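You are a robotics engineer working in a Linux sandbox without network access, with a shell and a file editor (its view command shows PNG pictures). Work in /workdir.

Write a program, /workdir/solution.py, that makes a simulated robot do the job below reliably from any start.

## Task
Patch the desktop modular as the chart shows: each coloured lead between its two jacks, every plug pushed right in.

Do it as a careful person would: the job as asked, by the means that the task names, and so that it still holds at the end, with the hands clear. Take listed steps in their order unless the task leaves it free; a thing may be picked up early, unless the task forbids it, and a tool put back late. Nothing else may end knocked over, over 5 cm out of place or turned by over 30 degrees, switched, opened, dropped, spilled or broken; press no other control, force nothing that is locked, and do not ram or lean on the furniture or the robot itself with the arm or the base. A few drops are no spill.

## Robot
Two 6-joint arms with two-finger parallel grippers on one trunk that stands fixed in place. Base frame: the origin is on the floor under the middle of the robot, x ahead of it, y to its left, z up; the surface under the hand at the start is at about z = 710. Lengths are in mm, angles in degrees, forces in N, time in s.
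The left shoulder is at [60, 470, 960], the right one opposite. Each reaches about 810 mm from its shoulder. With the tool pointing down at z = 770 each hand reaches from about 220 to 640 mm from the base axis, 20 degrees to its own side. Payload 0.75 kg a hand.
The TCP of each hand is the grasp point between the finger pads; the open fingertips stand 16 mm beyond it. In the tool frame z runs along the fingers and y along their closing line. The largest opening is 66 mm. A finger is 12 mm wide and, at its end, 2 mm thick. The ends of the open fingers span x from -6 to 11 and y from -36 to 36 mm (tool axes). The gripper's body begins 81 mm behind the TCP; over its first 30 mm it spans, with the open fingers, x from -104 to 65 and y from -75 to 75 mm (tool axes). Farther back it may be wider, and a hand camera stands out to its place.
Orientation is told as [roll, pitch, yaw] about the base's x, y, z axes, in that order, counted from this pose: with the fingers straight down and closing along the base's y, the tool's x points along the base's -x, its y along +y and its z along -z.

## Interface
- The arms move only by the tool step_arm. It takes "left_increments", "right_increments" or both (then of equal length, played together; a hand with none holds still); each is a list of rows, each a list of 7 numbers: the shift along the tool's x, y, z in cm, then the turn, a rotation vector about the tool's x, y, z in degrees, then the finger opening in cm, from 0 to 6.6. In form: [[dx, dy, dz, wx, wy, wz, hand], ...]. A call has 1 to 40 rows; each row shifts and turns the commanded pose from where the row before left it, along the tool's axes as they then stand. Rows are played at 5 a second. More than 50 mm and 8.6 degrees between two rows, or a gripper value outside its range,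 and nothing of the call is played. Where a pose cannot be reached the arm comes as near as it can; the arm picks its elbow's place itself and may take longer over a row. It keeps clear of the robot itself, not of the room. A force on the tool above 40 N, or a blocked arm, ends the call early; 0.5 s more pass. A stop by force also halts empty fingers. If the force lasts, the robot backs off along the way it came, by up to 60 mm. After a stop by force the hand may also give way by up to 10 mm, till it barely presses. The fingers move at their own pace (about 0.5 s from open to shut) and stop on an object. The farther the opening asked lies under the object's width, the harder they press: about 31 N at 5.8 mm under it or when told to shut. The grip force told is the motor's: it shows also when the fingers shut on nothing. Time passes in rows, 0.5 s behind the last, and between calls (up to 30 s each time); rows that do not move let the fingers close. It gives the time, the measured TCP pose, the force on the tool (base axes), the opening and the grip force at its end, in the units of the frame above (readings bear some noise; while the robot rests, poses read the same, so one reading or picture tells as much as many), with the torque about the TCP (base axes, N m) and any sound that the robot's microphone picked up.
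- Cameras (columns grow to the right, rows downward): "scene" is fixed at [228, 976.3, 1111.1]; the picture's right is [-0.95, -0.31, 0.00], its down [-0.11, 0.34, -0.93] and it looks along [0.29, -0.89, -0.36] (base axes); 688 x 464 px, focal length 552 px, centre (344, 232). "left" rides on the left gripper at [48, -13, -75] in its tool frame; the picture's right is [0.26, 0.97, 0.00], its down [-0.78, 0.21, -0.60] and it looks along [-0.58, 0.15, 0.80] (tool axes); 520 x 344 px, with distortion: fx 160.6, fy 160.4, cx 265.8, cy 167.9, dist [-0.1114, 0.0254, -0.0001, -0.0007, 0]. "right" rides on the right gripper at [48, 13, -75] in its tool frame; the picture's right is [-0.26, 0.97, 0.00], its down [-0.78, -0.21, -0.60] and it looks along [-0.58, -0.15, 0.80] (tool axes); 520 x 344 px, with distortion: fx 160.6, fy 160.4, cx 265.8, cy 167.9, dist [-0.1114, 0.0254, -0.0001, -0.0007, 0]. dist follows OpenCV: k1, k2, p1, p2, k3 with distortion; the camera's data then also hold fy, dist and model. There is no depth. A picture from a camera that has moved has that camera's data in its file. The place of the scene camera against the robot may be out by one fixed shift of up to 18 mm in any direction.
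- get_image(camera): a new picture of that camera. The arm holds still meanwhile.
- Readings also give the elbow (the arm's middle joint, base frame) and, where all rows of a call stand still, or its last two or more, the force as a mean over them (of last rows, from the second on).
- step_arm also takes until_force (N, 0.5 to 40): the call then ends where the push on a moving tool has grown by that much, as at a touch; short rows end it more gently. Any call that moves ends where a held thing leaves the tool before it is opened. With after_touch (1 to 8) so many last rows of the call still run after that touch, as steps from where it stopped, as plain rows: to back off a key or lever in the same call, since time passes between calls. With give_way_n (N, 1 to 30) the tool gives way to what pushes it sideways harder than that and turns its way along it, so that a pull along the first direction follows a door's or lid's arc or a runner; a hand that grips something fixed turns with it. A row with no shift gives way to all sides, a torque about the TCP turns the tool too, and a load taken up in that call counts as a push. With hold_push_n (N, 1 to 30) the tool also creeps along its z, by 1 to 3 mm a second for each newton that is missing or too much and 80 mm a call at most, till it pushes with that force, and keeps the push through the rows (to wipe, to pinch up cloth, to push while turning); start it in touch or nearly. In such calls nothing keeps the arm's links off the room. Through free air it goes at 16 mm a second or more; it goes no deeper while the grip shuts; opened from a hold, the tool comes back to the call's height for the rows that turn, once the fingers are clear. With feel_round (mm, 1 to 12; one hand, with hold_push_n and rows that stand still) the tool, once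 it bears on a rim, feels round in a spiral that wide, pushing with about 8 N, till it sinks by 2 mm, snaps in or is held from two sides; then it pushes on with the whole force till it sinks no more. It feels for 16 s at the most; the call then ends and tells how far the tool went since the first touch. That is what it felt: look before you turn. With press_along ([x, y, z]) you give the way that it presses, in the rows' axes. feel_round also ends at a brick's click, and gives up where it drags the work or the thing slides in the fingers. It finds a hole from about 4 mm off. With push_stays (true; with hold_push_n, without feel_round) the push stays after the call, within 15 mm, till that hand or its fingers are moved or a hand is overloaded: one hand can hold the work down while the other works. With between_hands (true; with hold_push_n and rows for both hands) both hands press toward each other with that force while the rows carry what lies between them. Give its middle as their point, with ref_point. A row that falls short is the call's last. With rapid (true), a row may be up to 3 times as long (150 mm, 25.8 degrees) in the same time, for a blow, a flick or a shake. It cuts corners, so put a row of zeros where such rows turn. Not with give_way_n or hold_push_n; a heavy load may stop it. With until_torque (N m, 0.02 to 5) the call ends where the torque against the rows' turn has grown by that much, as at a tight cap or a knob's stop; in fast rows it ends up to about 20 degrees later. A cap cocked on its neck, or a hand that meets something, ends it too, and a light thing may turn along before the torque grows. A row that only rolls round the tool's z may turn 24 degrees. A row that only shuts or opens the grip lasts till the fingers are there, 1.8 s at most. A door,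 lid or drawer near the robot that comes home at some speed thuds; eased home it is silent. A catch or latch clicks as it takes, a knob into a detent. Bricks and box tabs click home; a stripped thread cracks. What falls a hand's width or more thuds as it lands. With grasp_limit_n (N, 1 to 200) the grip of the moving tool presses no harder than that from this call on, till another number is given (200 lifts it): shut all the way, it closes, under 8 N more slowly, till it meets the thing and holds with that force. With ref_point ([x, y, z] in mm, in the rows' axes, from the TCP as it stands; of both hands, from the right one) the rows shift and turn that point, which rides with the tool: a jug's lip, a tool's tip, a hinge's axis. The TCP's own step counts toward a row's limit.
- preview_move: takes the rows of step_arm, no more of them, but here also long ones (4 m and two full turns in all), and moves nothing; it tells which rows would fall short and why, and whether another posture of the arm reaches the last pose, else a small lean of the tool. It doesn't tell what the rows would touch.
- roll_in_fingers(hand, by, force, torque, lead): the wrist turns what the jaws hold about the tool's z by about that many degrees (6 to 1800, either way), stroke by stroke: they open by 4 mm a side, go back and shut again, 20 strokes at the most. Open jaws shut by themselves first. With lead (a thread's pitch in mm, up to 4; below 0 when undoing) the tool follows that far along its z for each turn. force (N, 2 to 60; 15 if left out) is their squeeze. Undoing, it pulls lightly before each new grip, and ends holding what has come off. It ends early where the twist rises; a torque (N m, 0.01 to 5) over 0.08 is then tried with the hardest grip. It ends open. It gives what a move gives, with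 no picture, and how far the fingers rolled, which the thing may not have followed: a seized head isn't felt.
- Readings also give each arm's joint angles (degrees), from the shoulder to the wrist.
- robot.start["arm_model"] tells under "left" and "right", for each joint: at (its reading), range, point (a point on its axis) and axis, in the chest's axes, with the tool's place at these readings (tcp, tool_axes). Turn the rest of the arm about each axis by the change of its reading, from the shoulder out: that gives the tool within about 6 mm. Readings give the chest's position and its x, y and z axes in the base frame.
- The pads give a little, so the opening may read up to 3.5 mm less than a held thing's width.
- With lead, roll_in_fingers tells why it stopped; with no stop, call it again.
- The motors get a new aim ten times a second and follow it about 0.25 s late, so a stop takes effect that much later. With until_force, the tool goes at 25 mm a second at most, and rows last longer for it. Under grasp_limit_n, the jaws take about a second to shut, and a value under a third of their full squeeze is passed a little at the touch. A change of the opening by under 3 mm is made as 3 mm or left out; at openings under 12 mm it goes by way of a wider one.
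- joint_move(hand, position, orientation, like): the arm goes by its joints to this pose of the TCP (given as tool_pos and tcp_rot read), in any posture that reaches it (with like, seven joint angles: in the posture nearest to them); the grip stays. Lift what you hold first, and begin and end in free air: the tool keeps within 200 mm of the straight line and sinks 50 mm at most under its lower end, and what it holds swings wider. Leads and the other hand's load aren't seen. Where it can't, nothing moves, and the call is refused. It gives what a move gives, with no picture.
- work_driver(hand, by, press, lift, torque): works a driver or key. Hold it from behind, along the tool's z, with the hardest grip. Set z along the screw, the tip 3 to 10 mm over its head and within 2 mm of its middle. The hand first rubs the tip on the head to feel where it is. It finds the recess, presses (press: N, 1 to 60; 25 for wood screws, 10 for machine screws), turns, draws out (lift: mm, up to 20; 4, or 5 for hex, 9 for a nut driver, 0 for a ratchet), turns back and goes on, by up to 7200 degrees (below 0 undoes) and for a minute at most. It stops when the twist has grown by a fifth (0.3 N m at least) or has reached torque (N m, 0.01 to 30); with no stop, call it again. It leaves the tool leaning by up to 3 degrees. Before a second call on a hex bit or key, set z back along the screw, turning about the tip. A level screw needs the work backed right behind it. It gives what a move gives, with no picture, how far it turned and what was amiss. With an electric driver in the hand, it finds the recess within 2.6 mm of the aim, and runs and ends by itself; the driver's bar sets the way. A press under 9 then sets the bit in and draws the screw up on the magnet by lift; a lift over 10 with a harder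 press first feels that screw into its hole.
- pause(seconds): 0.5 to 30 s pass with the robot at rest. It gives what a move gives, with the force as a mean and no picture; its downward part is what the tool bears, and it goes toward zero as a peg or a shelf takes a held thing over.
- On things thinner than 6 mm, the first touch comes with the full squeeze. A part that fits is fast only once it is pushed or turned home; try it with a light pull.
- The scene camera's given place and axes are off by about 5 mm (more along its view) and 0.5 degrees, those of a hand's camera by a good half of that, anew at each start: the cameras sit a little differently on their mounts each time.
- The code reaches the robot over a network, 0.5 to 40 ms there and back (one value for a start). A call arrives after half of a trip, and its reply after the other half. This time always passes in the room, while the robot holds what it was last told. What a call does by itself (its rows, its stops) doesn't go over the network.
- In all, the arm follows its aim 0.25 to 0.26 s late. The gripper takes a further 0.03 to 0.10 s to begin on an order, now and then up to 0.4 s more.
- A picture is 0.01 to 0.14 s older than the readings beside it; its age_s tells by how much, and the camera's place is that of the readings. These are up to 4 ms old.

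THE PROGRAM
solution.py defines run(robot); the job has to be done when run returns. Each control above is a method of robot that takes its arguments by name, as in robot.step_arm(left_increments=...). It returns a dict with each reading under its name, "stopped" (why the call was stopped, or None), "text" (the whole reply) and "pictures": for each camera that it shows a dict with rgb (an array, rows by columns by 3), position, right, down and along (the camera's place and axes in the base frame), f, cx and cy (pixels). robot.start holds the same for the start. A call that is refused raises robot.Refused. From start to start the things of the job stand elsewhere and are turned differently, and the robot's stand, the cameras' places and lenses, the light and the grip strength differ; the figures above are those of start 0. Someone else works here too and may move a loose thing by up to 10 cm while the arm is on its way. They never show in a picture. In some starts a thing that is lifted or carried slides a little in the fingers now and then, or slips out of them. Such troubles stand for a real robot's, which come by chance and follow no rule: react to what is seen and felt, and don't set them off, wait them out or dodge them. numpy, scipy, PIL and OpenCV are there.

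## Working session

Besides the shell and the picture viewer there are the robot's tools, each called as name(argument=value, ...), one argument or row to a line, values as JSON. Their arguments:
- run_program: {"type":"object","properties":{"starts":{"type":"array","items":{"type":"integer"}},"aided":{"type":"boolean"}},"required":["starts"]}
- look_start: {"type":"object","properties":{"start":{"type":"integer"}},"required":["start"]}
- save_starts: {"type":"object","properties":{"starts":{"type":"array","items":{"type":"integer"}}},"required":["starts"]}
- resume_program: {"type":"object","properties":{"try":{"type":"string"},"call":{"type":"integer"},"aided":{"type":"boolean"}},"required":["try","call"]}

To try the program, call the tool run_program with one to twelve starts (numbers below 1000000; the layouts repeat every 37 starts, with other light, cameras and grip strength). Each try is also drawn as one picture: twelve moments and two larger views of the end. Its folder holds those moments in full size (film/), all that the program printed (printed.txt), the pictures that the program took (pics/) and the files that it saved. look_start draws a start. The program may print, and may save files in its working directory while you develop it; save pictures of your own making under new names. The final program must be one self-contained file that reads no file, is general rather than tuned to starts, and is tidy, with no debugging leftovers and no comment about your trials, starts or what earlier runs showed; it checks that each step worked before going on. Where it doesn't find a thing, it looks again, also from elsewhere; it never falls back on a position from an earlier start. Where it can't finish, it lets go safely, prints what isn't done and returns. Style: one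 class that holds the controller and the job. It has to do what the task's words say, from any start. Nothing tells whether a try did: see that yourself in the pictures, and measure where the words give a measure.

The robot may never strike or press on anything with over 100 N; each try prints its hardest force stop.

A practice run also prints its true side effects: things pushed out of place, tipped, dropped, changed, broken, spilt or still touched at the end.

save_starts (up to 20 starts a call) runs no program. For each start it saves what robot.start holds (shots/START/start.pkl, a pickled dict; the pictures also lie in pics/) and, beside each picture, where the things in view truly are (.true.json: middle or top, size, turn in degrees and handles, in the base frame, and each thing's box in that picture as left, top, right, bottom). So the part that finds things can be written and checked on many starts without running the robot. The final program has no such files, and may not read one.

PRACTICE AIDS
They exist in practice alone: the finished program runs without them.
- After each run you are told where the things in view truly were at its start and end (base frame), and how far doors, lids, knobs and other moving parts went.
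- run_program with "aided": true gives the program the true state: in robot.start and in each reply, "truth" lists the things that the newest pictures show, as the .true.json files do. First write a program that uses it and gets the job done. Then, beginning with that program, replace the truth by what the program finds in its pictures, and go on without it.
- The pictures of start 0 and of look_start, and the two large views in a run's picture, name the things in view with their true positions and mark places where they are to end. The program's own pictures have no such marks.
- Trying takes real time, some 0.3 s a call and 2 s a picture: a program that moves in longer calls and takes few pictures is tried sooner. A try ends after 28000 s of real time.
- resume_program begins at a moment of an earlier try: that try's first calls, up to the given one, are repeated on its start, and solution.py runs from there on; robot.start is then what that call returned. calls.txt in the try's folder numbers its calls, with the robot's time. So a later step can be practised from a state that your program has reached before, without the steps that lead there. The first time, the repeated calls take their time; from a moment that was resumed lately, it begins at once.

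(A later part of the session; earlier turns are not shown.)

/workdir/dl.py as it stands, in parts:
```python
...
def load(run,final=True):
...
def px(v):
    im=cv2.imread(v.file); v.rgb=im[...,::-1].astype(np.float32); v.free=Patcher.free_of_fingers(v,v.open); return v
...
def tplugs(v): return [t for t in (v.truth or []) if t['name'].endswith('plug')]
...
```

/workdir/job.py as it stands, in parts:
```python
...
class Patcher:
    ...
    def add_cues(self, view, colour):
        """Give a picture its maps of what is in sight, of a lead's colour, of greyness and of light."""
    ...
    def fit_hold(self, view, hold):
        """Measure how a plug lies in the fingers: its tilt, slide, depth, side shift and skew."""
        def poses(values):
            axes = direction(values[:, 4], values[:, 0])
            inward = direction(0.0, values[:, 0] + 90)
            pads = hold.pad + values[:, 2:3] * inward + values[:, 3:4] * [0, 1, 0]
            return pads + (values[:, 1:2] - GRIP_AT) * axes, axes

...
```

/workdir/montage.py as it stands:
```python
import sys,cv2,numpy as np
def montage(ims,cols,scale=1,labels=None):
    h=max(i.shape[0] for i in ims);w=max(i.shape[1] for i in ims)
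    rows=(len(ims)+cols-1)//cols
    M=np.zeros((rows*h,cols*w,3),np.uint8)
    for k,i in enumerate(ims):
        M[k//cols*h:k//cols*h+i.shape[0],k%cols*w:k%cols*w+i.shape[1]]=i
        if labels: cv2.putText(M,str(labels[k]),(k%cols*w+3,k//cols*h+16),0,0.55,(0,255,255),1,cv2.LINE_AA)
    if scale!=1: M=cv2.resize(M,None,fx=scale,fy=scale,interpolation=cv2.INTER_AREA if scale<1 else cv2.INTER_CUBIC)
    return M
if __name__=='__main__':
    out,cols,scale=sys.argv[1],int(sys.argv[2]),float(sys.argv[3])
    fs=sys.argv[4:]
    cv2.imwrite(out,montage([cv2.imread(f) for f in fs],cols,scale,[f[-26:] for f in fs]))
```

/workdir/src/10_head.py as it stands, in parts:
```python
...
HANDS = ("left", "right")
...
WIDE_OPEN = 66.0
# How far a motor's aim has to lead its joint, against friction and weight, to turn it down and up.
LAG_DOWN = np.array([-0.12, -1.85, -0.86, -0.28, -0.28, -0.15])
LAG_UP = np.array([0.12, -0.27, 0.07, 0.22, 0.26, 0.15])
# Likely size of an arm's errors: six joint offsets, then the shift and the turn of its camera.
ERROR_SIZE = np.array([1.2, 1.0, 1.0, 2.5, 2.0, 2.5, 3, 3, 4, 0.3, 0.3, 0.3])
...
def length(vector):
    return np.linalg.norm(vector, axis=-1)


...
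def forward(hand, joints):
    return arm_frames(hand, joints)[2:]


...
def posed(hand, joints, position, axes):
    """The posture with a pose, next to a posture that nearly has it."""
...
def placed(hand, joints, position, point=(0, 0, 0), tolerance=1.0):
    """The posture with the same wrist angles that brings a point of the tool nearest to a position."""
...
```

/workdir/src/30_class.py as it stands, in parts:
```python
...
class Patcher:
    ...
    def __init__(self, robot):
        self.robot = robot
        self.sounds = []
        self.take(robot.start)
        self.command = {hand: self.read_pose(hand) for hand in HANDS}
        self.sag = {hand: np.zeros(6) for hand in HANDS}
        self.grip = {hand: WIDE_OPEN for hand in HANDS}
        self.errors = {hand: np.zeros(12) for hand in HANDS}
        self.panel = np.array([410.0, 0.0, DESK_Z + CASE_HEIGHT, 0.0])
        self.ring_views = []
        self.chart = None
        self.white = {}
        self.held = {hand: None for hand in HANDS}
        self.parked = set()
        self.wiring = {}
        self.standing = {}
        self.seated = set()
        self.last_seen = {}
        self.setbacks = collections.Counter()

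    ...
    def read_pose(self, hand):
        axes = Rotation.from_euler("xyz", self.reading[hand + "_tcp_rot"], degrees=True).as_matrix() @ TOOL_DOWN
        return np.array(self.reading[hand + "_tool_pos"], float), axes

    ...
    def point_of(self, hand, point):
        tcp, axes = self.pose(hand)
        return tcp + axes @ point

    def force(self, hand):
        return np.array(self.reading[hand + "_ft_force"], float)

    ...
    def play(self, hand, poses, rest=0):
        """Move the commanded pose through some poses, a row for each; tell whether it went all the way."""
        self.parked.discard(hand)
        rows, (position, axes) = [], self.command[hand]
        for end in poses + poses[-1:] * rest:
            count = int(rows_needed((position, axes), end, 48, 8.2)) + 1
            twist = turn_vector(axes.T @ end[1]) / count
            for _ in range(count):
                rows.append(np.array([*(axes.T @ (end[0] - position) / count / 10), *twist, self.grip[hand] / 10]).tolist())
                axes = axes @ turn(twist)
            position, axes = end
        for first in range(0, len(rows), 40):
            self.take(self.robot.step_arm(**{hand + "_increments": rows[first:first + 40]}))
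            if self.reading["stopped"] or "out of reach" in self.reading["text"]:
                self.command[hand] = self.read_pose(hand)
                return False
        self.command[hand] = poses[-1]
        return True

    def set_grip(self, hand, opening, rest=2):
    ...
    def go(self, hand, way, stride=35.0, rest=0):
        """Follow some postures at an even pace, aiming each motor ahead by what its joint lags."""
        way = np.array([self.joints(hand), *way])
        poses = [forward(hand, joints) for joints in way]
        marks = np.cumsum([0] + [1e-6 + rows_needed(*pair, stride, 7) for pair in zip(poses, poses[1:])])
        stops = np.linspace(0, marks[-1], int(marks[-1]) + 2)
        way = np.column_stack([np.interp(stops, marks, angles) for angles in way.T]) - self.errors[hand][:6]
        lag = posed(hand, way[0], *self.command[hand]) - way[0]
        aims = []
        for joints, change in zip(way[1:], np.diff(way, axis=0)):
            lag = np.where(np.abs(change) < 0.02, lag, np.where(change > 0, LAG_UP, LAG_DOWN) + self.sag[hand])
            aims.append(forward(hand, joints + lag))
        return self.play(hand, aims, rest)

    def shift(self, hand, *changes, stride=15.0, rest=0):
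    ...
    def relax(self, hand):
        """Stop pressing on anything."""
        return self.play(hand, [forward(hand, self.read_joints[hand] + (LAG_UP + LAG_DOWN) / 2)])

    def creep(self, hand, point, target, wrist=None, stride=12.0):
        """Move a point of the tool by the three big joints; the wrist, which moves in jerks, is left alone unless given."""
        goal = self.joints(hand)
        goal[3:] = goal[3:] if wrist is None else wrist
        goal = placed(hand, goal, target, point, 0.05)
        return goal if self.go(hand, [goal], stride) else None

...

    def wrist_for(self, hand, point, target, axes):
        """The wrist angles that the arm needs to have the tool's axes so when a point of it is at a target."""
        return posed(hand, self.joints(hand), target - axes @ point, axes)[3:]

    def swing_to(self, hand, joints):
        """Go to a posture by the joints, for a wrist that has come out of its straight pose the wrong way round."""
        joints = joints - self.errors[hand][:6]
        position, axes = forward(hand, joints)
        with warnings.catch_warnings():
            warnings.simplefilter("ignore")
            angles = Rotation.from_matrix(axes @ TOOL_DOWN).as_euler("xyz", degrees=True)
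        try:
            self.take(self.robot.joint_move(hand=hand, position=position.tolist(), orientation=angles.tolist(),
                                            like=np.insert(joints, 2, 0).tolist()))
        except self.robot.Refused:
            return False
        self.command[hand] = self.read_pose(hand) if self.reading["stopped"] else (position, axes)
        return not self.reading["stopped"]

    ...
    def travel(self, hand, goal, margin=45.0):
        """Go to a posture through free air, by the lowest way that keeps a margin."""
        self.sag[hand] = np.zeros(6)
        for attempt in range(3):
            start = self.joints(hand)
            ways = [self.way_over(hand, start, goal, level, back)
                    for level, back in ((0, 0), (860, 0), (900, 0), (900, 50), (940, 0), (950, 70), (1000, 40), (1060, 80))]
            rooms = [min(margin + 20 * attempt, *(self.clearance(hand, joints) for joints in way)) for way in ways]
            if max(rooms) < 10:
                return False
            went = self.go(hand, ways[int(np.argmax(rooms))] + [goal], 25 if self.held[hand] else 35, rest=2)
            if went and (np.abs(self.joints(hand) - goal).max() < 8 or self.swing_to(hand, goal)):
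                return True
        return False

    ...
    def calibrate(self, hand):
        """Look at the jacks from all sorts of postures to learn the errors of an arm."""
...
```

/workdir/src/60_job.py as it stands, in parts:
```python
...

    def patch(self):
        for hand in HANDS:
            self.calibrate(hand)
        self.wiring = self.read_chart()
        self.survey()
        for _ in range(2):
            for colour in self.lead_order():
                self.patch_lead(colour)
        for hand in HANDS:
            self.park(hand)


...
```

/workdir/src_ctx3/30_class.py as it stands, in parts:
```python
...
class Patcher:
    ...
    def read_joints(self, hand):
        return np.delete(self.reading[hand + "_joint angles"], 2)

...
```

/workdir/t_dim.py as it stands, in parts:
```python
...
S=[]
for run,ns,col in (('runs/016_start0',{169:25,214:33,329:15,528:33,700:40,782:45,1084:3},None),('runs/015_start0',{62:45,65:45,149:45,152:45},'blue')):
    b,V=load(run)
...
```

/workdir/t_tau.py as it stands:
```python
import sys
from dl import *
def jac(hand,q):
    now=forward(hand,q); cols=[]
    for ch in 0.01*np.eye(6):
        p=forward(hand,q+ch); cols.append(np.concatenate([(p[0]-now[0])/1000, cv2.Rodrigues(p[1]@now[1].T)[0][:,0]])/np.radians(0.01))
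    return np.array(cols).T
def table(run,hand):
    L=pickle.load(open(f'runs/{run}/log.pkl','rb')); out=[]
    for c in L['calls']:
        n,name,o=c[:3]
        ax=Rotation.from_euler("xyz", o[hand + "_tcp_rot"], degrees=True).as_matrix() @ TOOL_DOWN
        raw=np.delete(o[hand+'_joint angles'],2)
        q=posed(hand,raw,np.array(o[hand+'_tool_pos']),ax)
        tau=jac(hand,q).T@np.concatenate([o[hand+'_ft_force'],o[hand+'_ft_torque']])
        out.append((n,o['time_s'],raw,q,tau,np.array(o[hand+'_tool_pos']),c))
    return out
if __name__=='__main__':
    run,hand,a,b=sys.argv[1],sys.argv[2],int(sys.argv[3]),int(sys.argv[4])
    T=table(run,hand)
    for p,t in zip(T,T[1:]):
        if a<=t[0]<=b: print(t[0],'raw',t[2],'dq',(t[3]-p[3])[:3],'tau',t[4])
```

View /workdir/v.png

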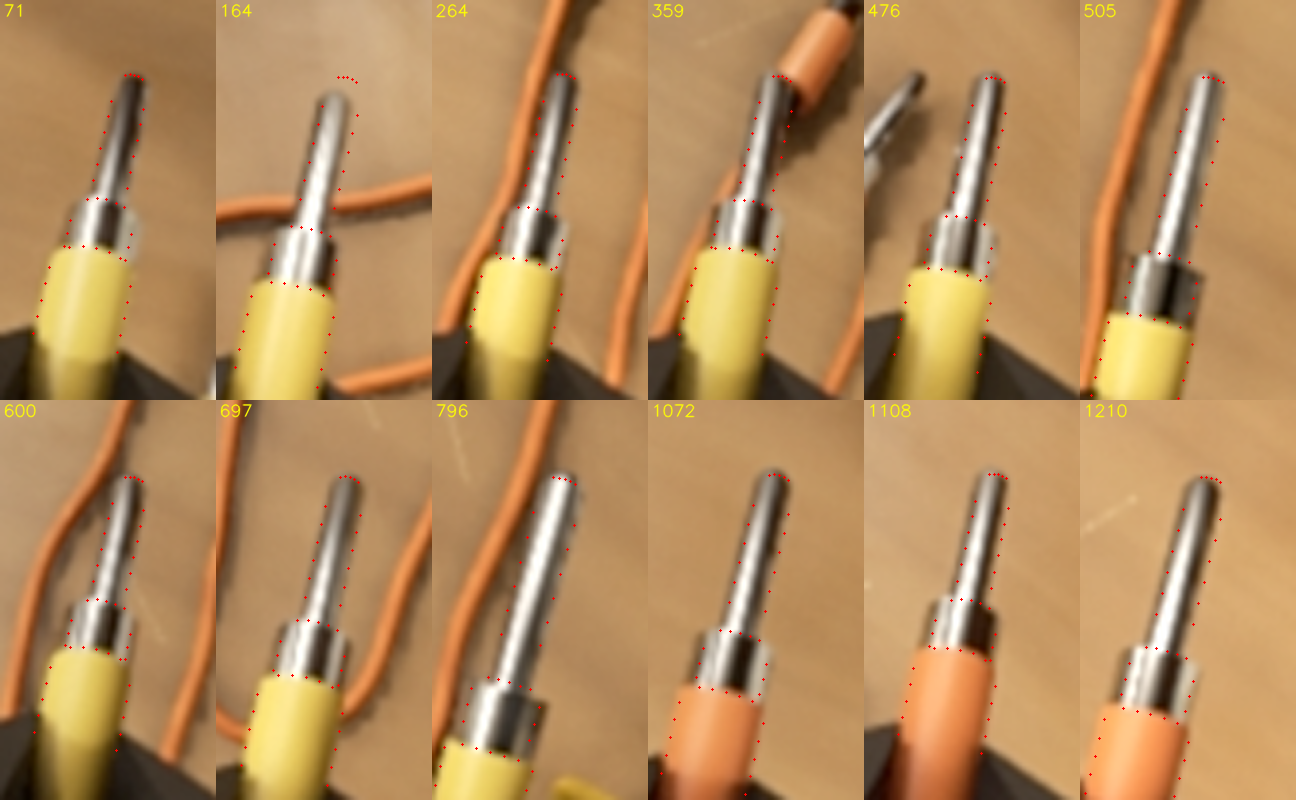

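```bash
cd /workdir && grep -vE "lower at|====|check_hold|hover|ring_offset|close_on" runs/022_start5/log.txt | sed -E 's/ +/ /g; s/plug\(//g' | awk '$1>=836 && $1<1700' | cut -c1-170 | head -120
```

```text
836 enter_jack (2, 1) q [ 64. 52. 77. 79. -53. -50.] -> None
847 lay_down ([496.8 211.5 717.6]) -> None
852 find_plugs [([615, -288, 717], 90), ([607, -327, 717], 90)] -> ([ 608. -330. 717.] yaw 350 pitch 0 s 1.84), [ 616. -291. 717.] yaw 350 pitch 0 s 1.83))
852 plan_move -> (grasp(right tilt 45 (0, '[ 608. -330. 717.] yaw 350 pitch 0 s 1.84)') m 1.3), (5, 1))
860 take_loose -> False
864 find_plugs [([615, -288, 717], 90), ([607, -327, 717], 90)] -> ([ 608. -330. 717.] yaw 350 pitch 0 s 1.86), [ 615. -291. 717.] yaw 351 pitch 0 s 1.83))
864 plan_move -> (grasp(right tilt 40 (0, '[ 608. -330. 717.] yaw 350 pitch 0 s 1.86)') m 1.2), (5, 1))
872 take_loose -> False
876 find_plugs [([615, -288, 717], 90), ([607, -327, 717], 90)] -> ([ 607. -330. 717.] yaw 350 pitch 0 s 1.87), [ 615. -291. 717.] yaw 350 pitch 0 s 1.85))
876 plan_move -> (grasp(right tilt 25 (0, '[ 607. -330. 717.] yaw 350 pitch 0 s 1.87)') m 1.1), (5, 1))
884 take_loose -> False
888 find_plugs [([615, -288, 717], 90), ([607, -327, 717], 90)] -> ([ 608. -330. 717.] yaw 350 pitch 0 s 1.85), [ 615. -291. 717.] yaw 350 pitch 0 s 1.82))
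888 plan_move -> (grasp(right tilt 33 (0, '[ 608. -330. 717.] yaw 350 pitch 0 s 1.85)') m 1.0), (5, 1))
896 take_loose -> False
900 find_plugs [([615, -288, 717], 90), ([607, -327, 717], 90)] -> ([ 608. -330. 717.] yaw 350 pitch 0 s 1.85), [ 615. -291. 717.] yaw 350 pitch 0 s 1.83))
900 plan_move -> (grasp(right tilt 45 (0, '[ 608. -330. 717.] yaw 350 pitch 0 s 1.85)') m 0.9), (5, 1))
908 take_loose -> False
912 find_plugs [([615, -288, 717], 90), ([607, -327, 717], 90)] -> ([ 608. -330. 717.] yaw 350 pitch 0 s 1.86), [ 615. -291. 717.] yaw 351 pitch 0 s 1.84))
912 plan_move -> (grasp(right tilt 15 (0, '[ 608. -330. 717.] yaw 350 pitch 0 s 1.86)') m 1.0), (5, 1))
920 take_loose -> False
924 find_plugs [([615, -288, 717], 90), ([607, -327, 717], 90)] -> ([ 608. -330. 717.] yaw 350 pitch 0 s 1.86), [ 616. -291. 717.] yaw 350 pitch 0 s 1.86))
924 plan_move -> (grasp(right tilt 40 (-10, '[ 608. -330. 717.] yaw 350 pitch 0 s 1.86)') m 0.8), (5, 1))
932 take_loose -> False
936 find_plugs [([615, -288, 717], 90), ([607, -327, 717], 90)] -> ([ 608. -330. 717.] yaw 350 pitch 0 s 1.86), [ 616. -291. 717.] yaw 350 pitch 0 s 1.82))
936 plan_move -> (grasp(right tilt 40 (0, '[ 608. -330. 717.] yaw 350 pitch 0 s 1.86)') m 0.8), (5, 1))
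944 take_loose -> False
948 find_plugs [([615, -288, 717], 90), ([607, -327, 717], 90)] -> ([ 608. -330. 717.] yaw 350 pitch 0 s 1.87), [ 615. -291. 717.] yaw 351 pitch 0 s 1.86))
948 plan_move -> (grasp(right tilt 33 (-10, '[ 608. -330. 717.] yaw 350 pitch 0 s 1.87)') m 0.8), (5, 1))
956 take_loose -> False
960 find_plugs [([732, -328, 717], 90), ([734, -368, 717], 90)] -> ([ 732. -331. 717.] yaw 5 pitch 0 s 1.60), [ 735. -371. 717.] yaw 4 pitch 0 s 1.58))
960 plan_move -> (grasp(right tilt 33 (0, '[ 735. -371. 717.] yaw 4 pitch 0 s 1.58)') m 1.0), (4, 0))
967 take_loose -> False
971 find_plugs [([732, -328, 717], 90), ([734, -368, 717], 90)] -> ([ 735. -371. 717.] yaw 4 pitch 0 s 1.60), [ 733. -331. 717.] yaw 5 pitch 0 s 1.60))
971 plan_move -> (grasp(right tilt 40 (0, '[ 735. -371. 717.] yaw 4 pitch 0 s 1.60)') m 1.0), (4, 0))
972 STOP step_arm out of reach
979 take_loose -> False
983 find_plugs [([732, -328, 717], 90), ([734, -368, 717], 90)] -> ([ 735. -371. 717.] yaw 4 pitch 0 s 1.57), [ 732. -331. 717.] yaw 5 pitch 0 s 1.51))
983 plan_move -> (grasp(right tilt 45 (-10, '[ 735. -371. 717.] yaw 4 pitch 0 s 1.57)') m 0.6), (4, 0))
991 take_loose -> False
995 find_plugs [([732, -328, 717], 90), ([734, -368, 717], 90)] -> ([ 733. -331. 717.] yaw 5 pitch 0 s 1.59), [ 735. -371. 717.] yaw 4 pitch 0 s 1.58))
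995 plan_move -> (grasp(right tilt 40 (-10, '[ 735. -371. 717.] yaw 4 pitch 0 s 1.58)') m 0.6), (4, 0))
1003 take_loose -> False
1007 find_plugs [([732, -328, 717], 90), ([734, -368, 717], 90)] -> ([ 735. -372. 717.] yaw 4 pitch 0 s 1.55), [ 732. -331. 717.] yaw 5 pitch 0 s 1.55))
1007 plan_move -> (grasp(right tilt 33 (0, '[ 735. -372. 717.] yaw 4 pitch 0 s 1.55)') m 0.6), (4, 0))
1014 take_loose -> False
1018 find_plugs [([732, -328, 717], 90), ([734, -368, 717], 90)] -> ([ 734. -372. 717.] yaw 4 pitch 0 s 1.57), [ 732. -331. 717.] yaw 5 pitch 0 s 1.52))
1018 plan_move -> (grasp(right tilt 40 (0, '[ 734. -372. 717.] yaw 4 pitch 0 s 1.57)') m 0.6), (4, 0))
1026 take_loose -> False
1027 STOP step_arm out of reach
1031 find_plugs [([732, -328, 717], 90), ([734, -368, 717], 90)] -> ([ 735. -371. 717.] yaw 4 pitch 0 s 1.59), [ 732. -332. 717.] yaw 5 pitch 0 s 1.59))
1031 plan_move -> (grasp(right tilt 33 (-10, '[ 735. -371. 717.] yaw 4 pitch 0 s 1.59)') m 0.5), (4, 0))
1037 guide miss [ -2.8 0.2 -14.5] F [5. 1.1 1.6] q [ 13. 58. 61. 152. -29. 26.] -> False
1038 take_loose -> False
1042 find_plugs [([732, -328, 717], 90), ([734, -368, 717], 90)] -> ([ 732. -332. 717.] yaw 4 pitch 0 s 1.57), [ 735. -372. 717.] yaw 4 pitch 0 s 1.57))
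1042 plan_move -> (grasp(right tilt 33 (10, '[ 735. -372. 717.] yaw 4 pitch 0 s 1.57)') m 0.5), (4, 0))
1048 guide miss [ -4.5 -1.5 -17.6] F [2.5 1.5 1.9] q [ 6. 57. 63. -164. -25. -7.] -> False
1049 take_loose -> False
1053 find_plugs [([732, -328, 717], 90), ([734, -368, 717], 90)] -> ([ 733. -332. 717.] yaw 4 pitch 0 s 1.55), [ 735. -372. 717.] yaw 4 pitch 0 s 1.54))
1053 plan_move -> (grasp(right tilt 40 (10, '[ 735. -372. 717.] yaw 4 pitch 0 s 1.54)') m 0.5), (4, 0))
1055 take_loose -> False
1060 find_plugs [([648, 316, 717], 90), ([660, 279, 717], 90)] -> ([650. 313. 717.] yaw 8 pitch 0 s 1.60), [662. 276. 717.] yaw 9 pitch 0 s 1.49))
1060 plan_move -> (grasp(left tilt 33 (0, '[662. 276. 717.] yaw 9 pitch 0 s 1.49)') m 1.2), (2, 0))
1072 take_loose -> True
1080 guide miss [ 2. -2.8 3.2] F [-4.3 4. 4.4] q [ 55. 53. 73. 93. -28. -71.] -> False
1081 enter_jack (2, 0) q [ 55. 47. 74. 104. -28. -83.] -> None
1093 lay_down ([570.9 290.6 717.1]) -> None
1097 find_plugs [([623, 290, 716], 90), ([591, 313, 717], 90)] -> ([626. 287. 717.] yaw 23 pitch 0 s 1.66), [593. 310. 717.] yaw 10 pitch 0 s 1.60))
1097 plan_move -> (grasp(left tilt 45 (0, '[626. 287. 717.] yaw 23 pitch 0 s 1.66)') m 1.4), (0, 2))
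1108 take_loose -> True
1176 enter_jack (0, 2) q [ 55. 25. 105. -68. 32. 101.] -> None
1185 lay_down ([612.4 292.7 720.3]) -> None
1189 find_plugs [([606, 305, 718], 84), ([568, 250, 716], 90)] -> ([571. 248. 717.] yaw 271 pitch 0 s 1.79), [607. 302. 717.] yaw 21 pitch 0 s 1.07))
1189 plan_move -> (grasp(left tilt 40 (0, '[607. 302. 717.] yaw 21 pitch 0 s 1.07)') m 1.3), (1, 1))
1195 take_loose -> False
1199 find_plugs [([606, 305, 718], 84), ([568, 250, 716], 90)] -> ([571. 248. 717.] yaw 271 pitch 0 s 1.79), [608. 303. 717.] yaw 20 pitch 0 s 1.15))
1199 plan_move -> (grasp(left tilt 25 (0, '[608. 303. 717.] yaw 20 pitch 0 s 1.15)') m 1.1), (1, 1))
1210 take_loose -> True
1236 enter_jack (1, 1) q [ 59. 49. 90. 78. -44. -45.] -> (R, [-4.9 7.1 4.9])
1243 find_plugs [([478, 43, 773], 1), ([478, 233, 719], 81)] -> ([482. 231. 717.] yaw 93 pitch 0 s 1.62))
1243 plan_move -> (grasp(left tilt 25 (-10, '[482. 231. 717.] yaw 93 pitch 0 s 1.62)') m 0.6), (3, 2))
1253 take_loose -> True
1284 enter_jack (3, 2) q [ 64. 56. 71. -92. 30. 110.] -> (R, [-4.8 8.6 2.9])
1307 heard snap
1308 push_home tip [ 6.2 -2.7 -36.3] load [ 3. -4.1 19.9] -> True
1311 plan_move -> (grasp(right tilt 36 (1, 1) m 1.6), (5, 0))
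1318 measure_standing [([477, 41, 775], 2), ([440, -83, 754], 1)] -> (20.50, 0.89)
1322 guide miss [-4.2 -7.1 -8.5] F [ 3.4 7.5 -6.1] q [ 61. 52. 73. -78. 33. 101.] -> False
1325 grip_standing -> False
1325 take_standing -> False
1338 find_plugs [([477, 42, 774], 2), ([440, -83, 754], 0)] -> ([492. 45. 813.] yaw 20 pitch 40 s 0.84))
1338 plan_move -> (grasp(right tilt 33 (0, '[492. 45. 813.] yaw 20 pitch 40 s 0.84)') m 1.4), (5, 0))
1341 take_loose -> False
1346 find_plugs [([477, 42, 774], 2), ([440, -83, 754], 0)] -> ([477. 24. 767.] yaw 251 pitch -20 s 0.89))
1346 plan_move -> (grasp(left tilt 45 (10, '[477. 24. 767.] yaw 251 pitch -20 s 0.89)') m 1.2), (2, 2))
1356 STOP step_arm stopped in row 5 (left hand): the force on the tool passed its limit at 40 N (the readings
1357 take_loose -> True
1357 enter_jack (2, 2) q [39. 50. 69. 26. 47. 99.] -> None
1359 lay_down ([472.8 41. 770.8]) -> None
1377 find_plugs [([472, 43, 775], 2), ([437, -82, 754], 0)] -> ([482. 50. 784.] yaw 49 pitch 3 s 0.90))
1377 plan_move -> (grasp(right tilt 33 (-10, '[482. 50. 784.] yaw 49 pitch 3 s 0.90)') m 1.2), (5, 0))
1386 take_loose -> False
1390 find_plugs [] -> ([ 703. -468. 717.] yaw 9 pitch 0 s 1.63), [ 709. -508. 717.] yaw 9 pitch 0 s 1.61))
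1390 plan_move -> (grasp(right tilt 33 (0, '[ 703. -468. 717.] yaw 9 pitch 0 s 1.63)') m 1.0), (3, 0))
1396 guide miss [ -5.7 1.6 -17.4] F [-5.3 0.1 3.4] q [ -2. 50. 77. 19. 18. 154.] -> False
1397 take_loose -> False
1401 find_plugs [] -> ([ 709. -508. 717.] yaw 9 pitch 0 s 1.63), [ 703. -469. 717.] yaw 9 pitch 0 s 1.60))
1401 plan_move -> (grasp(right tilt 40 (0, '[ 703. -469. 717.] yaw 9 pitch 0 s 1.60)') m 0.9), (3, 0))
1407 guide miss [ -6.7 -1.7 -19.2] F [-7.8 0.8 6. ] q [ -2. 49. 83. -126. -8. -66.] -> False
1408 take_loose -> False
1412 find_plugs [] -> ([ 702. -468. 717.] yaw 9 pitch 0 s 1.63), [ 709. -508. 717.] yaw 9 pitch 0 s 1.60))
1412 plan_move -> (grasp(right tilt 45 (0, '[ 709. -508. 717.] yaw 9 pitch 0 s 1.60)') m 1.0), (3, 0))
1418 guide miss [ -5.4 0.3 -16.6] F [-5.4 0.2 5.9] q [ -7. 51. 84. 100. 11. 70.] -> False
1419 take_loose -> False
1423 find_plugs [] -> ([ 703. -468. 717.] yaw 9 pitch 0 s 1.63), [ 709. -508. 717.] yaw 9 pitch 0 s 1.61))
1423 plan_move -> (grasp(right tilt 33 (10, '[ 703. -468. 717.] yaw 9 pitch 0 s 1.63)') m 0.7), (3, 0))
1429 guide miss [ -5.8 0.2 -17.3] F [-5.3 0.8 2.4] q [ -6. 52. 74. 41. 27. 133.] -> False
1430 take_loose -> False
1434 find_plugs [] -> ([ 703. -468. 717.] yaw 9 pitch 0 s 1.64), [ 709. -508. 717.] yaw 9 pitch 0 s 1.59))
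1434 plan_move -> (grasp(right tilt 45 (10, '[ 703. -468. 717.] yaw 9 pitch 0 s 1.64)') m 0.7), (3, 0))
1436 take_loose -> False
```

```bash
cd /workdir && cat > t_k.py <<'E'
import sys,pickle
from dl import *
from t_tau import jac
X=[];Y=[];Z=[]
for run in sys.argv[1:]:
    D=pickle.load(open(f'runs/{run}/fric.pkl','rb'))
    idx=[i for i,d in enumerate(D) if d['tag']=='travel']+[len(D)]
    for a,b in zip(idx,idx[1:]):
        B=D[a+1:b]; lag=np.array([d['cmd']-d['q'] for d in B]); w=np.array([np.r_[d['F'],d['T']] for d in B]); J=jac(B[0]['h'],B[0]['q'])
        lag-=lag.mean(0); w-=w.mean(0)
        tau=w@J; tauF=w[:,:3]@J[:3]
        print(B[0]['q'].round(),'Tstd',w[:,3:].std(0),'tau std',tau.std(0),'lag std',lag.std(0))
        print('    slopes',[round(float(lag[:,j]@tau[:,j]/(lag[:,j]@lag[:,j])),2) for j in range(6)],'corr',[round(float(np.corrcoef(lag[:,j],tau[:,j])[0,1]),2) for j in range(6)])
        X.append(lag);Y.append(w);Z.append(J)
for lam in (0,0.003,0.01,0.03,0.1):
  for ws in (1,0.3,0.1,3):
    def res(k):
        out=[]
        for lag,w,J in zip(X,Y,Z):
            Jw=J*np.array([1,1,1,ws,ws,ws])[:,None]
            M=np.linalg.solve(Jw@Jw.T+lam**2*np.eye(6),Jw)
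            p=(-(lag*k)@M.T)*[1,1,1,ws,ws,ws]
            out.append(((p-w)/[1,1,1,.1,.1,.1]).ravel())
        return np.concatenate(out)
    r=least_squares(res,np.ones(6)); print(lam,ws,r.x,np.sqrt(np.mean(r.fun**2)).round(2))
E
python3 t_k.py 023_start5 023_start3; cat t_stiff.py | head -40
```

```text
[ 56.  36.  77. -50.  64.  99.] Tstd [0.1  0.07 0.11] tau std [1.11 1.15 1.62 0.36 1.37 0.04] lag std [0.11 0.67 0.34 0.12 0.17 0.19]
    slopes [-0.17, -1.33, -2.72, -0.91, -2.66, -0.03] corr [-0.02, -0.78, -0.57, -0.31, -0.34, -0.13]
[ 59.  34.  80. -19.  20.  25.] Tstd [0.14 0.1  0.07] tau std [0.58 1.44 1.5  0.08 0.81 0.07] lag std [0.09 0.68 0.28 0.49 0.23 0.51]
    slopes [0.1, -1.81, -3.04, 0.0, -1.31, -0.08] corr [0.02, -0.86, -0.57, 0.01, -0.36, -0.53]
[ 56.  38.  78. -51.  64.  99.] Tstd [0.13 0.07 0.14] tau std [1.36 1.23 1.94 0.4  1.87 0.04] lag std [0.14 0.84 0.42 0.12 0.14 0.18]
    slopes [-0.95, -1.23, -3.64, -0.15, 2.54, -0.04] corr [-0.1, -0.84, -0.78, -0.05, 0.2, -0.2]
[ 59.  36.  80. -21.  21.  26.] Tstd [0.16 0.1  0.08] tau std [0.6  1.69 1.91 0.06 1.14 0.05] lag std [0.13 0.88 0.44 0.4  0.18 0.42]
    slopes [-1.34, -1.69, -3.52, -0.02, 1.28, -0.04] corr [-0.3, -0.88, -0.81, -0.11, 0.2, -0.32]
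[ 56.  37.  76. -50.  64.  99.] Tstd [0.13 0.07 0.14] tau std [1.16 1.   1.78 0.36 1.59 0.04] lag std [0.19 0.7  0.31 0.07 0.18 0.16]
    slopes [-0.63, -1.18, -4.0, -1.12, -2.19, -0.08] corr [-0.1, -0.83, -0.69, -0.22, -0.25, -0.3]
[ 60.  35.  80. -20.  21.  26.] Tstd [0.19 0.11 0.08] tau std [0.58 1.48 1.77 0.08 0.96 0.08] lag std [0.17 0.74 0.31 0.42 0.21 0.47]
    slopes [-0.89, -1.69, -4.57, 0.03, -1.14, -0.03] corr [-0.26, -0.85, -0.81, 0.16, -0.25, -0.17]
[ 57.  37.  75. -50.  64.  99.] Tstd [0.13 0.07 0.11] tau std [1.13 1.16 1.75 0.4  1.46 0.03] lag std [0.14 0.62 0.36 0.12 0.18 0.17]
    slopes [-2.12, -1.45, -2.95, -0.22, -0.41, -0.03] corr [-0.26, -0.77, -0.6, -0.07, -0.05, -0.16]
[ 59.  35.  79. -19.  21.  24.] Tstd [0.13 0.08 0.06] tau std [0.44 1.53 1.32 0.07 0.72 0.06] lag std [0.16 0.72 0.28 0.46 0.22 0.5 ]
    slopes [-0.04, -1.9, -2.92, 0.01, -0.61, -0.05] corr [-0.02, -0.9, -0.62, 0.07, -0.18, -0.48]
0 1 [ 0.15  0.87  0.27 -0.01 -0.36  0.  ] 3.23
0 0.3 [ 0.15  0.87  0.27 -0.01 -0.36  0.  ] 3.23
0 0.1 [ 0.15  0.87  0.27 -0.01 -0.36  0.  ] 3.23
0 3 [ 0.15  0.87  0.27 -0.01 -0.36  0.  ] 3.23
0.003 1 [ 0.15  0.87  0.27 -0.01 -0.36  0.  ] 3.23
0.003 0.3 [ 0.15  0.87  0.27 -0.01 -0.36  0.  ] 3.23
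0.003 0.1 [ 0.15  0.87  0.27 -0.01 -0.36  0.  ] 3.23
0.003 3 [ 0.15  0.87  0.27 -0.01 -0.36  0.  ] 3.23
0.01 1 [ 0.15  0.87  0.27 -0.01 -0.36  0.  ] 3.23
0.01 0.3 [ 0.15  0.88  0.28 -0.01 -0.36  0.  ] 3.22
0.01 0.1 [ 0.17  0.91  0.29 -0.02 -0.37  0.  ] 3.21
0.01 3 [ 0.15  0.87  0.27 -0.01 -0.36  0.  ] 3.23
0.03 1 [ 0.15  0.92  0.3  -0.01 -0.37  0.  ] 3.21
0.03 0.3 [ 0.16  0.95  0.32 -0.02 -0.38  0.  ] 3.2
0.03 0.1 [ 0.22  1.23  0.46 -0.05 -0.49  0.  ] 3.08
0.03 3 [ 0.15  0.92  0.3  -0.01 -0.37  0.  ] 3.21
0.1 1 [ 0.22  1.34  0.59 -0.04 -0.41  0.01] 3.15
0.1 0.3 [ 0.27  1.67  0.91 -0.08 -0.53  0.02] 3.01
0.1 0.1 [ 0.5   2.76  2.56 -0.04 -0.25  0.11] 2.48
0.1 3 [ 0.22  1.3   0.55 -0.04 -0.4   0.  ] 3.17
from t_cal2 import *
for run in('006_start10','006_start47'):
    L=pickle.load(open(f'runs/{run}/log.pkl','rb'))
    for h in('left','right'):
        X=[];T=[];Gv=[];Q=[]
        for l in L:
            if l['cam']!=h or l['read']['stopped']: continue
            q=np.delete(l['read'][h+'_joint angles'],2); P,A,tau=frames(h,q); p=np.array(l['read'][h+'_tool_pos'])
            F=np.array(l['read'][h+'_mean force']); Tq=np.array(l['read'][h+'_ft_torque'])
            if np.abs(q-l['q']).max()>5: continue
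            T.append(np.cross(A,p-P)@F/1000+A@Tq); X.append(q-l['q']); Gv.append(tau)
        X=np.array(X);T=np.array(T);Gv=np.array(Gv)
        print(run,h)
        for j in range(6):
            A=np.c_[T[:,j],Gv[:,j]]; v=np.linalg.lstsq(A,X[:,j],rcond=None)[0]
            print('  j',j,'deg per Nm %.3f'%v[0],'per grav %.3f'%v[1],'res %.3f'%(X[:,j]-A@v).std(),'tau range',T[:,j].min().round(2),T[:,j].max().round(2),'dq',X[:,j].min().round(2),X[:,j].max().round(2))
```

```bash
cd /workdir && cp -r src src_ctx4 && python3 - <<'E'
import re
def sub(f,a,b):
    s=open(f).read(); assert a in s,(f,a[:50]); open(f,'w').write(s.replace(a,b))
sub('src/10_head.py','''# How far a motor's aim has to lead its joint, against friction and weight, to turn it down and up.
LAG_DOWN = np.array([-0.12, -1.85, -0.86, -0.28, -0.28, -0.15])
LAG_UP = np.array([0.12, -0.27, 0.07, 0.22, 0.26, 0.15])
''','''# How far a motor's aim has to lead its joint to bear the weight, and how much more to overcome friction.
WEIGHT_LAG = np.array([0.0, -1.15, -0.4, 0.0, 0.0, 0.0])
FRICTION_LAG = np.array([0.15, 0.88, 0.38, 0.24, 0.26, 0.15])
''')
f='src/30_class.py'
sub(f,'''        self.command = {hand: self.read_pose(hand) for hand in HANDS}
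        self.sag = {hand: np.zeros(6) for hand in HANDS}
''','''        self.command = {}
        self.lags = {hand: np.array([WEIGHT_LAG - FRICTION_LAG, WEIGHT_LAG + FRICTION_LAG]) for hand in HANDS}
''')
sub(f,'''                self.command[hand] = self.read_pose(hand)
                return False
        self.command[hand] = poses[-1]
        return True
''','''                self.renew_command(hand)
                return False
        self.command[hand] = poses[-1]
        return True

    def renew_command(self, hand):
        """Make an arm hold where it is, so that its commanded pose is known."""
        if not self.swing_to(hand, self.joints(hand)):
            self.command[hand] = forward(hand, self.read_joints[hand] + self.lags[hand].mean(0))
''')
sub(f,'''            lag = np.where(np.abs(change) < 0.02, lag, np.where(change > 0, LAG_UP, LAG_DOWN) + self.sag[hand])
            aims.append(forward(hand, joints + lag))
        return self.play(hand, aims, rest)
''','''            lag = np.where(np.abs(change) * (len(way) - 1) < 0.06, lag, np.choose(change > 0, self.lags[hand]))
            aims.append(forward(hand, joints + lag))
        return self.play(hand, aims, rest)

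    def learn_lags(self, hand, before):
        """After a move through free air, note how far the three big joints lag when they turn down or up."""
        now, lags = self.read_joints[hand], self.lags[hand]
        lag, moved = posed(hand, now, *self.command[hand]) - now, np.abs(now - before) > 0.1
        up = np.where(moved, now > before, lag > lags.mean(0))
        miss = (lag - np.choose(up, lags)) * (moved | (lag < lags[0]) | (lag > lags[1])) * (np.arange(6) < 3)
        middle = lags.mean(0) + 0.45 * miss
        half = np.clip((lags[1] - lags[0]) / 2 + np.where(up, 0.1, -0.1) * miss, 0.7 * FRICTION_LAG, 1.3 * FRICTION_LAG)
        self.lags[hand] = np.array([middle - half, middle + half])
''')
sub(f,"self.read_joints[hand] + (LAG_UP + LAG_DOWN) / 2)])","self.read_joints[hand] + self.lags[hand].mean(0))])")
s=open(f).read()
a=s.index("    def creep("); b=s.index("    def wrist_for(")
s=s[:a]+'''    def creep(self, hand, point, target, wrist=None, stride=8.0):
        """Move a point of the tool by the three big joints; the wrist, which moves in jerks, is left alone unless given."""
        goal = self.joints(hand)
        goal[3:] = goal[3:] if wrist is None else wrist
        return self.go(hand, [placed(hand, goal, target, point, 0.05)], stride)

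    def guide(self, hand, point, target, wrist=None, tolerance=1.5):
        """Bring a point of the tool to a target in free air."""
        for attempt in range(4):
            before = self.read_joints[hand]
            if not self.creep(hand, point, target, None if attempt else wrist) or length(self.force(hand)) > 28:
                self.relax(hand)
                return False
            self.learn_lags(hand, before)
            miss = length((target - self.point_of(hand, point)) * [1, 1, 0.5])
            if miss < tolerance:
                break
        return miss < tolerance + 3

    def lower(self, hand, point, aim, depths, lag):
        """Lower a point of the tool through some depths below an aim until it lags; gives the depth that it reached."""
        for depth in depths:
            now = self.point_of(hand, point)
            spot = aim if now[2] > aim[2] + 1 else now
            moved = self.creep(hand, point, np.array([*spot[:2], aim[2] - depth]), stride=3)
            reached = aim[2] - self.point_of(hand, point)[2]
            if not moved or depth - reached > lag:
                break
        return reached

'''+s[b:]
open(f,'w').write(s)
sub(f,'''        """Go to a posture by the joints, for a wrist that has come out of its straight pose the wrong way round."""
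        joints = joints - self.errors[hand][:6]
''','''        """Go to a nearby posture by the joints."""
        joints = joints - self.errors[hand][:6] + self.lags[hand].mean(0)
''')
sub(f,'''        self.sag[hand] = np.zeros(6)
        for attempt in range(3):''','''        for attempt in range(3):''')
sub('src/60_job.py','''    def patch(self):
        for hand in HANDS:
            self.calibrate(hand)''','''    def patch(self):
        for hand in HANDS:
            self.renew_command(hand)
        for hand in HANDS:
            self.calibrate(hand)''')
E
cat > t_hold2.py <<'E'
import sys,glob
from dl import *
def cases():
    for run in ['022_start5','016_start0','018_start0','021_start0','015_start0']+sys.argv[1:]:
        try: b,V=load(run)
        except Exception as e: print(run,'skip',repr(e)[:60]); continue
        for v in V:
            if v.tag=='check_hold' and getattr(v,'hold',None) is not None: yield run,b,v
if __name__=='__main__':
  for run,b,v in cases():
    px(v); b.add_cues(v,v.colour); 
    if not hasattr(v.hold,'pad'): continue
    h=b.fit_hold(v,v.hold); tcp,ax=v.tool; c=tcp+ax@h.centre; a=ax@h.axis
    T=[t for t in tplugs(v) if t['name'].startswith(v.colour)]
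    t=min(T,key=lambda t:length(c-t['centre'])) if T else None
    print(run,v.n,v.hand[0],'prior %.1f'%v.hold.values[0],h.values,'p %.2f e %.2f'%(h.paint,h.edges),'tilt %.1f'%np.degrees(np.arccos(-a[2])),t and t['tilt'],t and c-t['centre'],'tip y %.1f'%(h.centre+40*h.axis)[1])
E
./mk.sh && python3 t_hold2.py
```

```text
022_start5 71 l prior 45.3 [44.8   1.47 -0.71  0.69  1.56] p 0.91 e 0.62 tilt 90.2 90 [ 1.09 -2.49  1.23] tip y 1.9
022_start5 164 l prior 33.1 [33.71 -0.44 -0.11  0.88  1.34] p 0.92 e 0.51 tilt 89.1 81 [ 3.78 -1.52 -2.05] tip y 2.0
022_start5 264 l prior 40.9 [40.43  2.01 -0.29  0.64  0.32] p 0.90 e 0.79 tilt 90.4 90 [ 1.46 -2.5   1.24] tip y 0.9
022_start5 359 l prior 45.1 [44.52  1.74 -0.26  0.05  2.04] p 0.96 e 0.71 tilt 90.6 90 [ 2.09 -2.3   1.27] tip y 1.6
022_start5 476 l prior 40.1 [40.29 -3.81  0.08  0.79  0.21] p 0.90 e 0.71 tilt 89.5 90 [ 1.44 -3.31  0.35] tip y 0.9
022_start5 505 l prior 25.2 [23.54  3.39  0.54  0.69  0.44] p 0.93 e 0.75 tilt 91.4 91 [ 2.06 -2.54 -0.78] tip y 1.1
022_start5 600 l prior 45.0 [45.11 -1.32  0.22  0.82  1.77] p 0.92 e 0.73 tilt 89.4 89 [ 2.59 -2.19  0.63] tip y 2.1
022_start5 697 l prior 39.8 [38.59  0.33 -0.17  0.77  0.5 ] p 0.94 e 0.65 tilt 74.3 76 [ 1.66 -3.47  3.04] tip y 1.2
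022_start5 796 l prior 15.3 [14.82  0.76 -0.03  0.67  0.94] p 0.85 e 0.77 tilt 90.4 91 [ 2.46 -2.17  0.29] tip y 1.6
022_start5 1072 l prior 33.2 [32.79  1.   -0.11  1.3   1.56] p 0.85 e 0.70 tilt 89.7 89 [ 2.31 -3.14  0.28] tip y 2.7
022_start5 1108 l prior 44.7 [44.37  0.12 -0.02  1.13  1.15] p 0.62 e 0.70 tilt 89.6 89 [ 2.93 -3.72  0.05] tip y 2.0
022_start5 1210 l prior 24.9 [26.48  0.37  0.47  1.65  1.32] p 0.79 e 0.70 tilt 87.8 83 [ 2.97 -3.64 -1.32] tip y 2.9
022_start5 1253 l prior 24.6 [30.4  -0.89 -0.01  0.83 -1.95] p 0.91 e 0.67 tilt 83.9 81 [ 3.82 -2.08 -3.96] tip y -0.9
022_start5 1357 l prior 45.1 [ 72.53 -15.6    0.35  -0.13  -0.27] p 0.45 e 0.58 tilt 42.3 4 [ 1.81 -3.97 -3.16] tip y -0.2
022_start5 1497 l prior 46.5 [46.4   0.34 -0.12  0.56  0.5 ] p 0.97 e 0.72 tilt 91.4 91 [ 3.17 -2.16  0.16] tip y 0.9
022_start5 2239 r prior 33.6 [33.81  0.24  1.01 -0.27 -0.07] p 0.80 e 0.89 tilt 89.3 None None tip y -0.3
022_start5 2323 r prior 44.7 [45.61  1.47  0.52 -0.24  1.58] p 0.78 e 0.81 tilt 87.8 None None tip y 0.9
```

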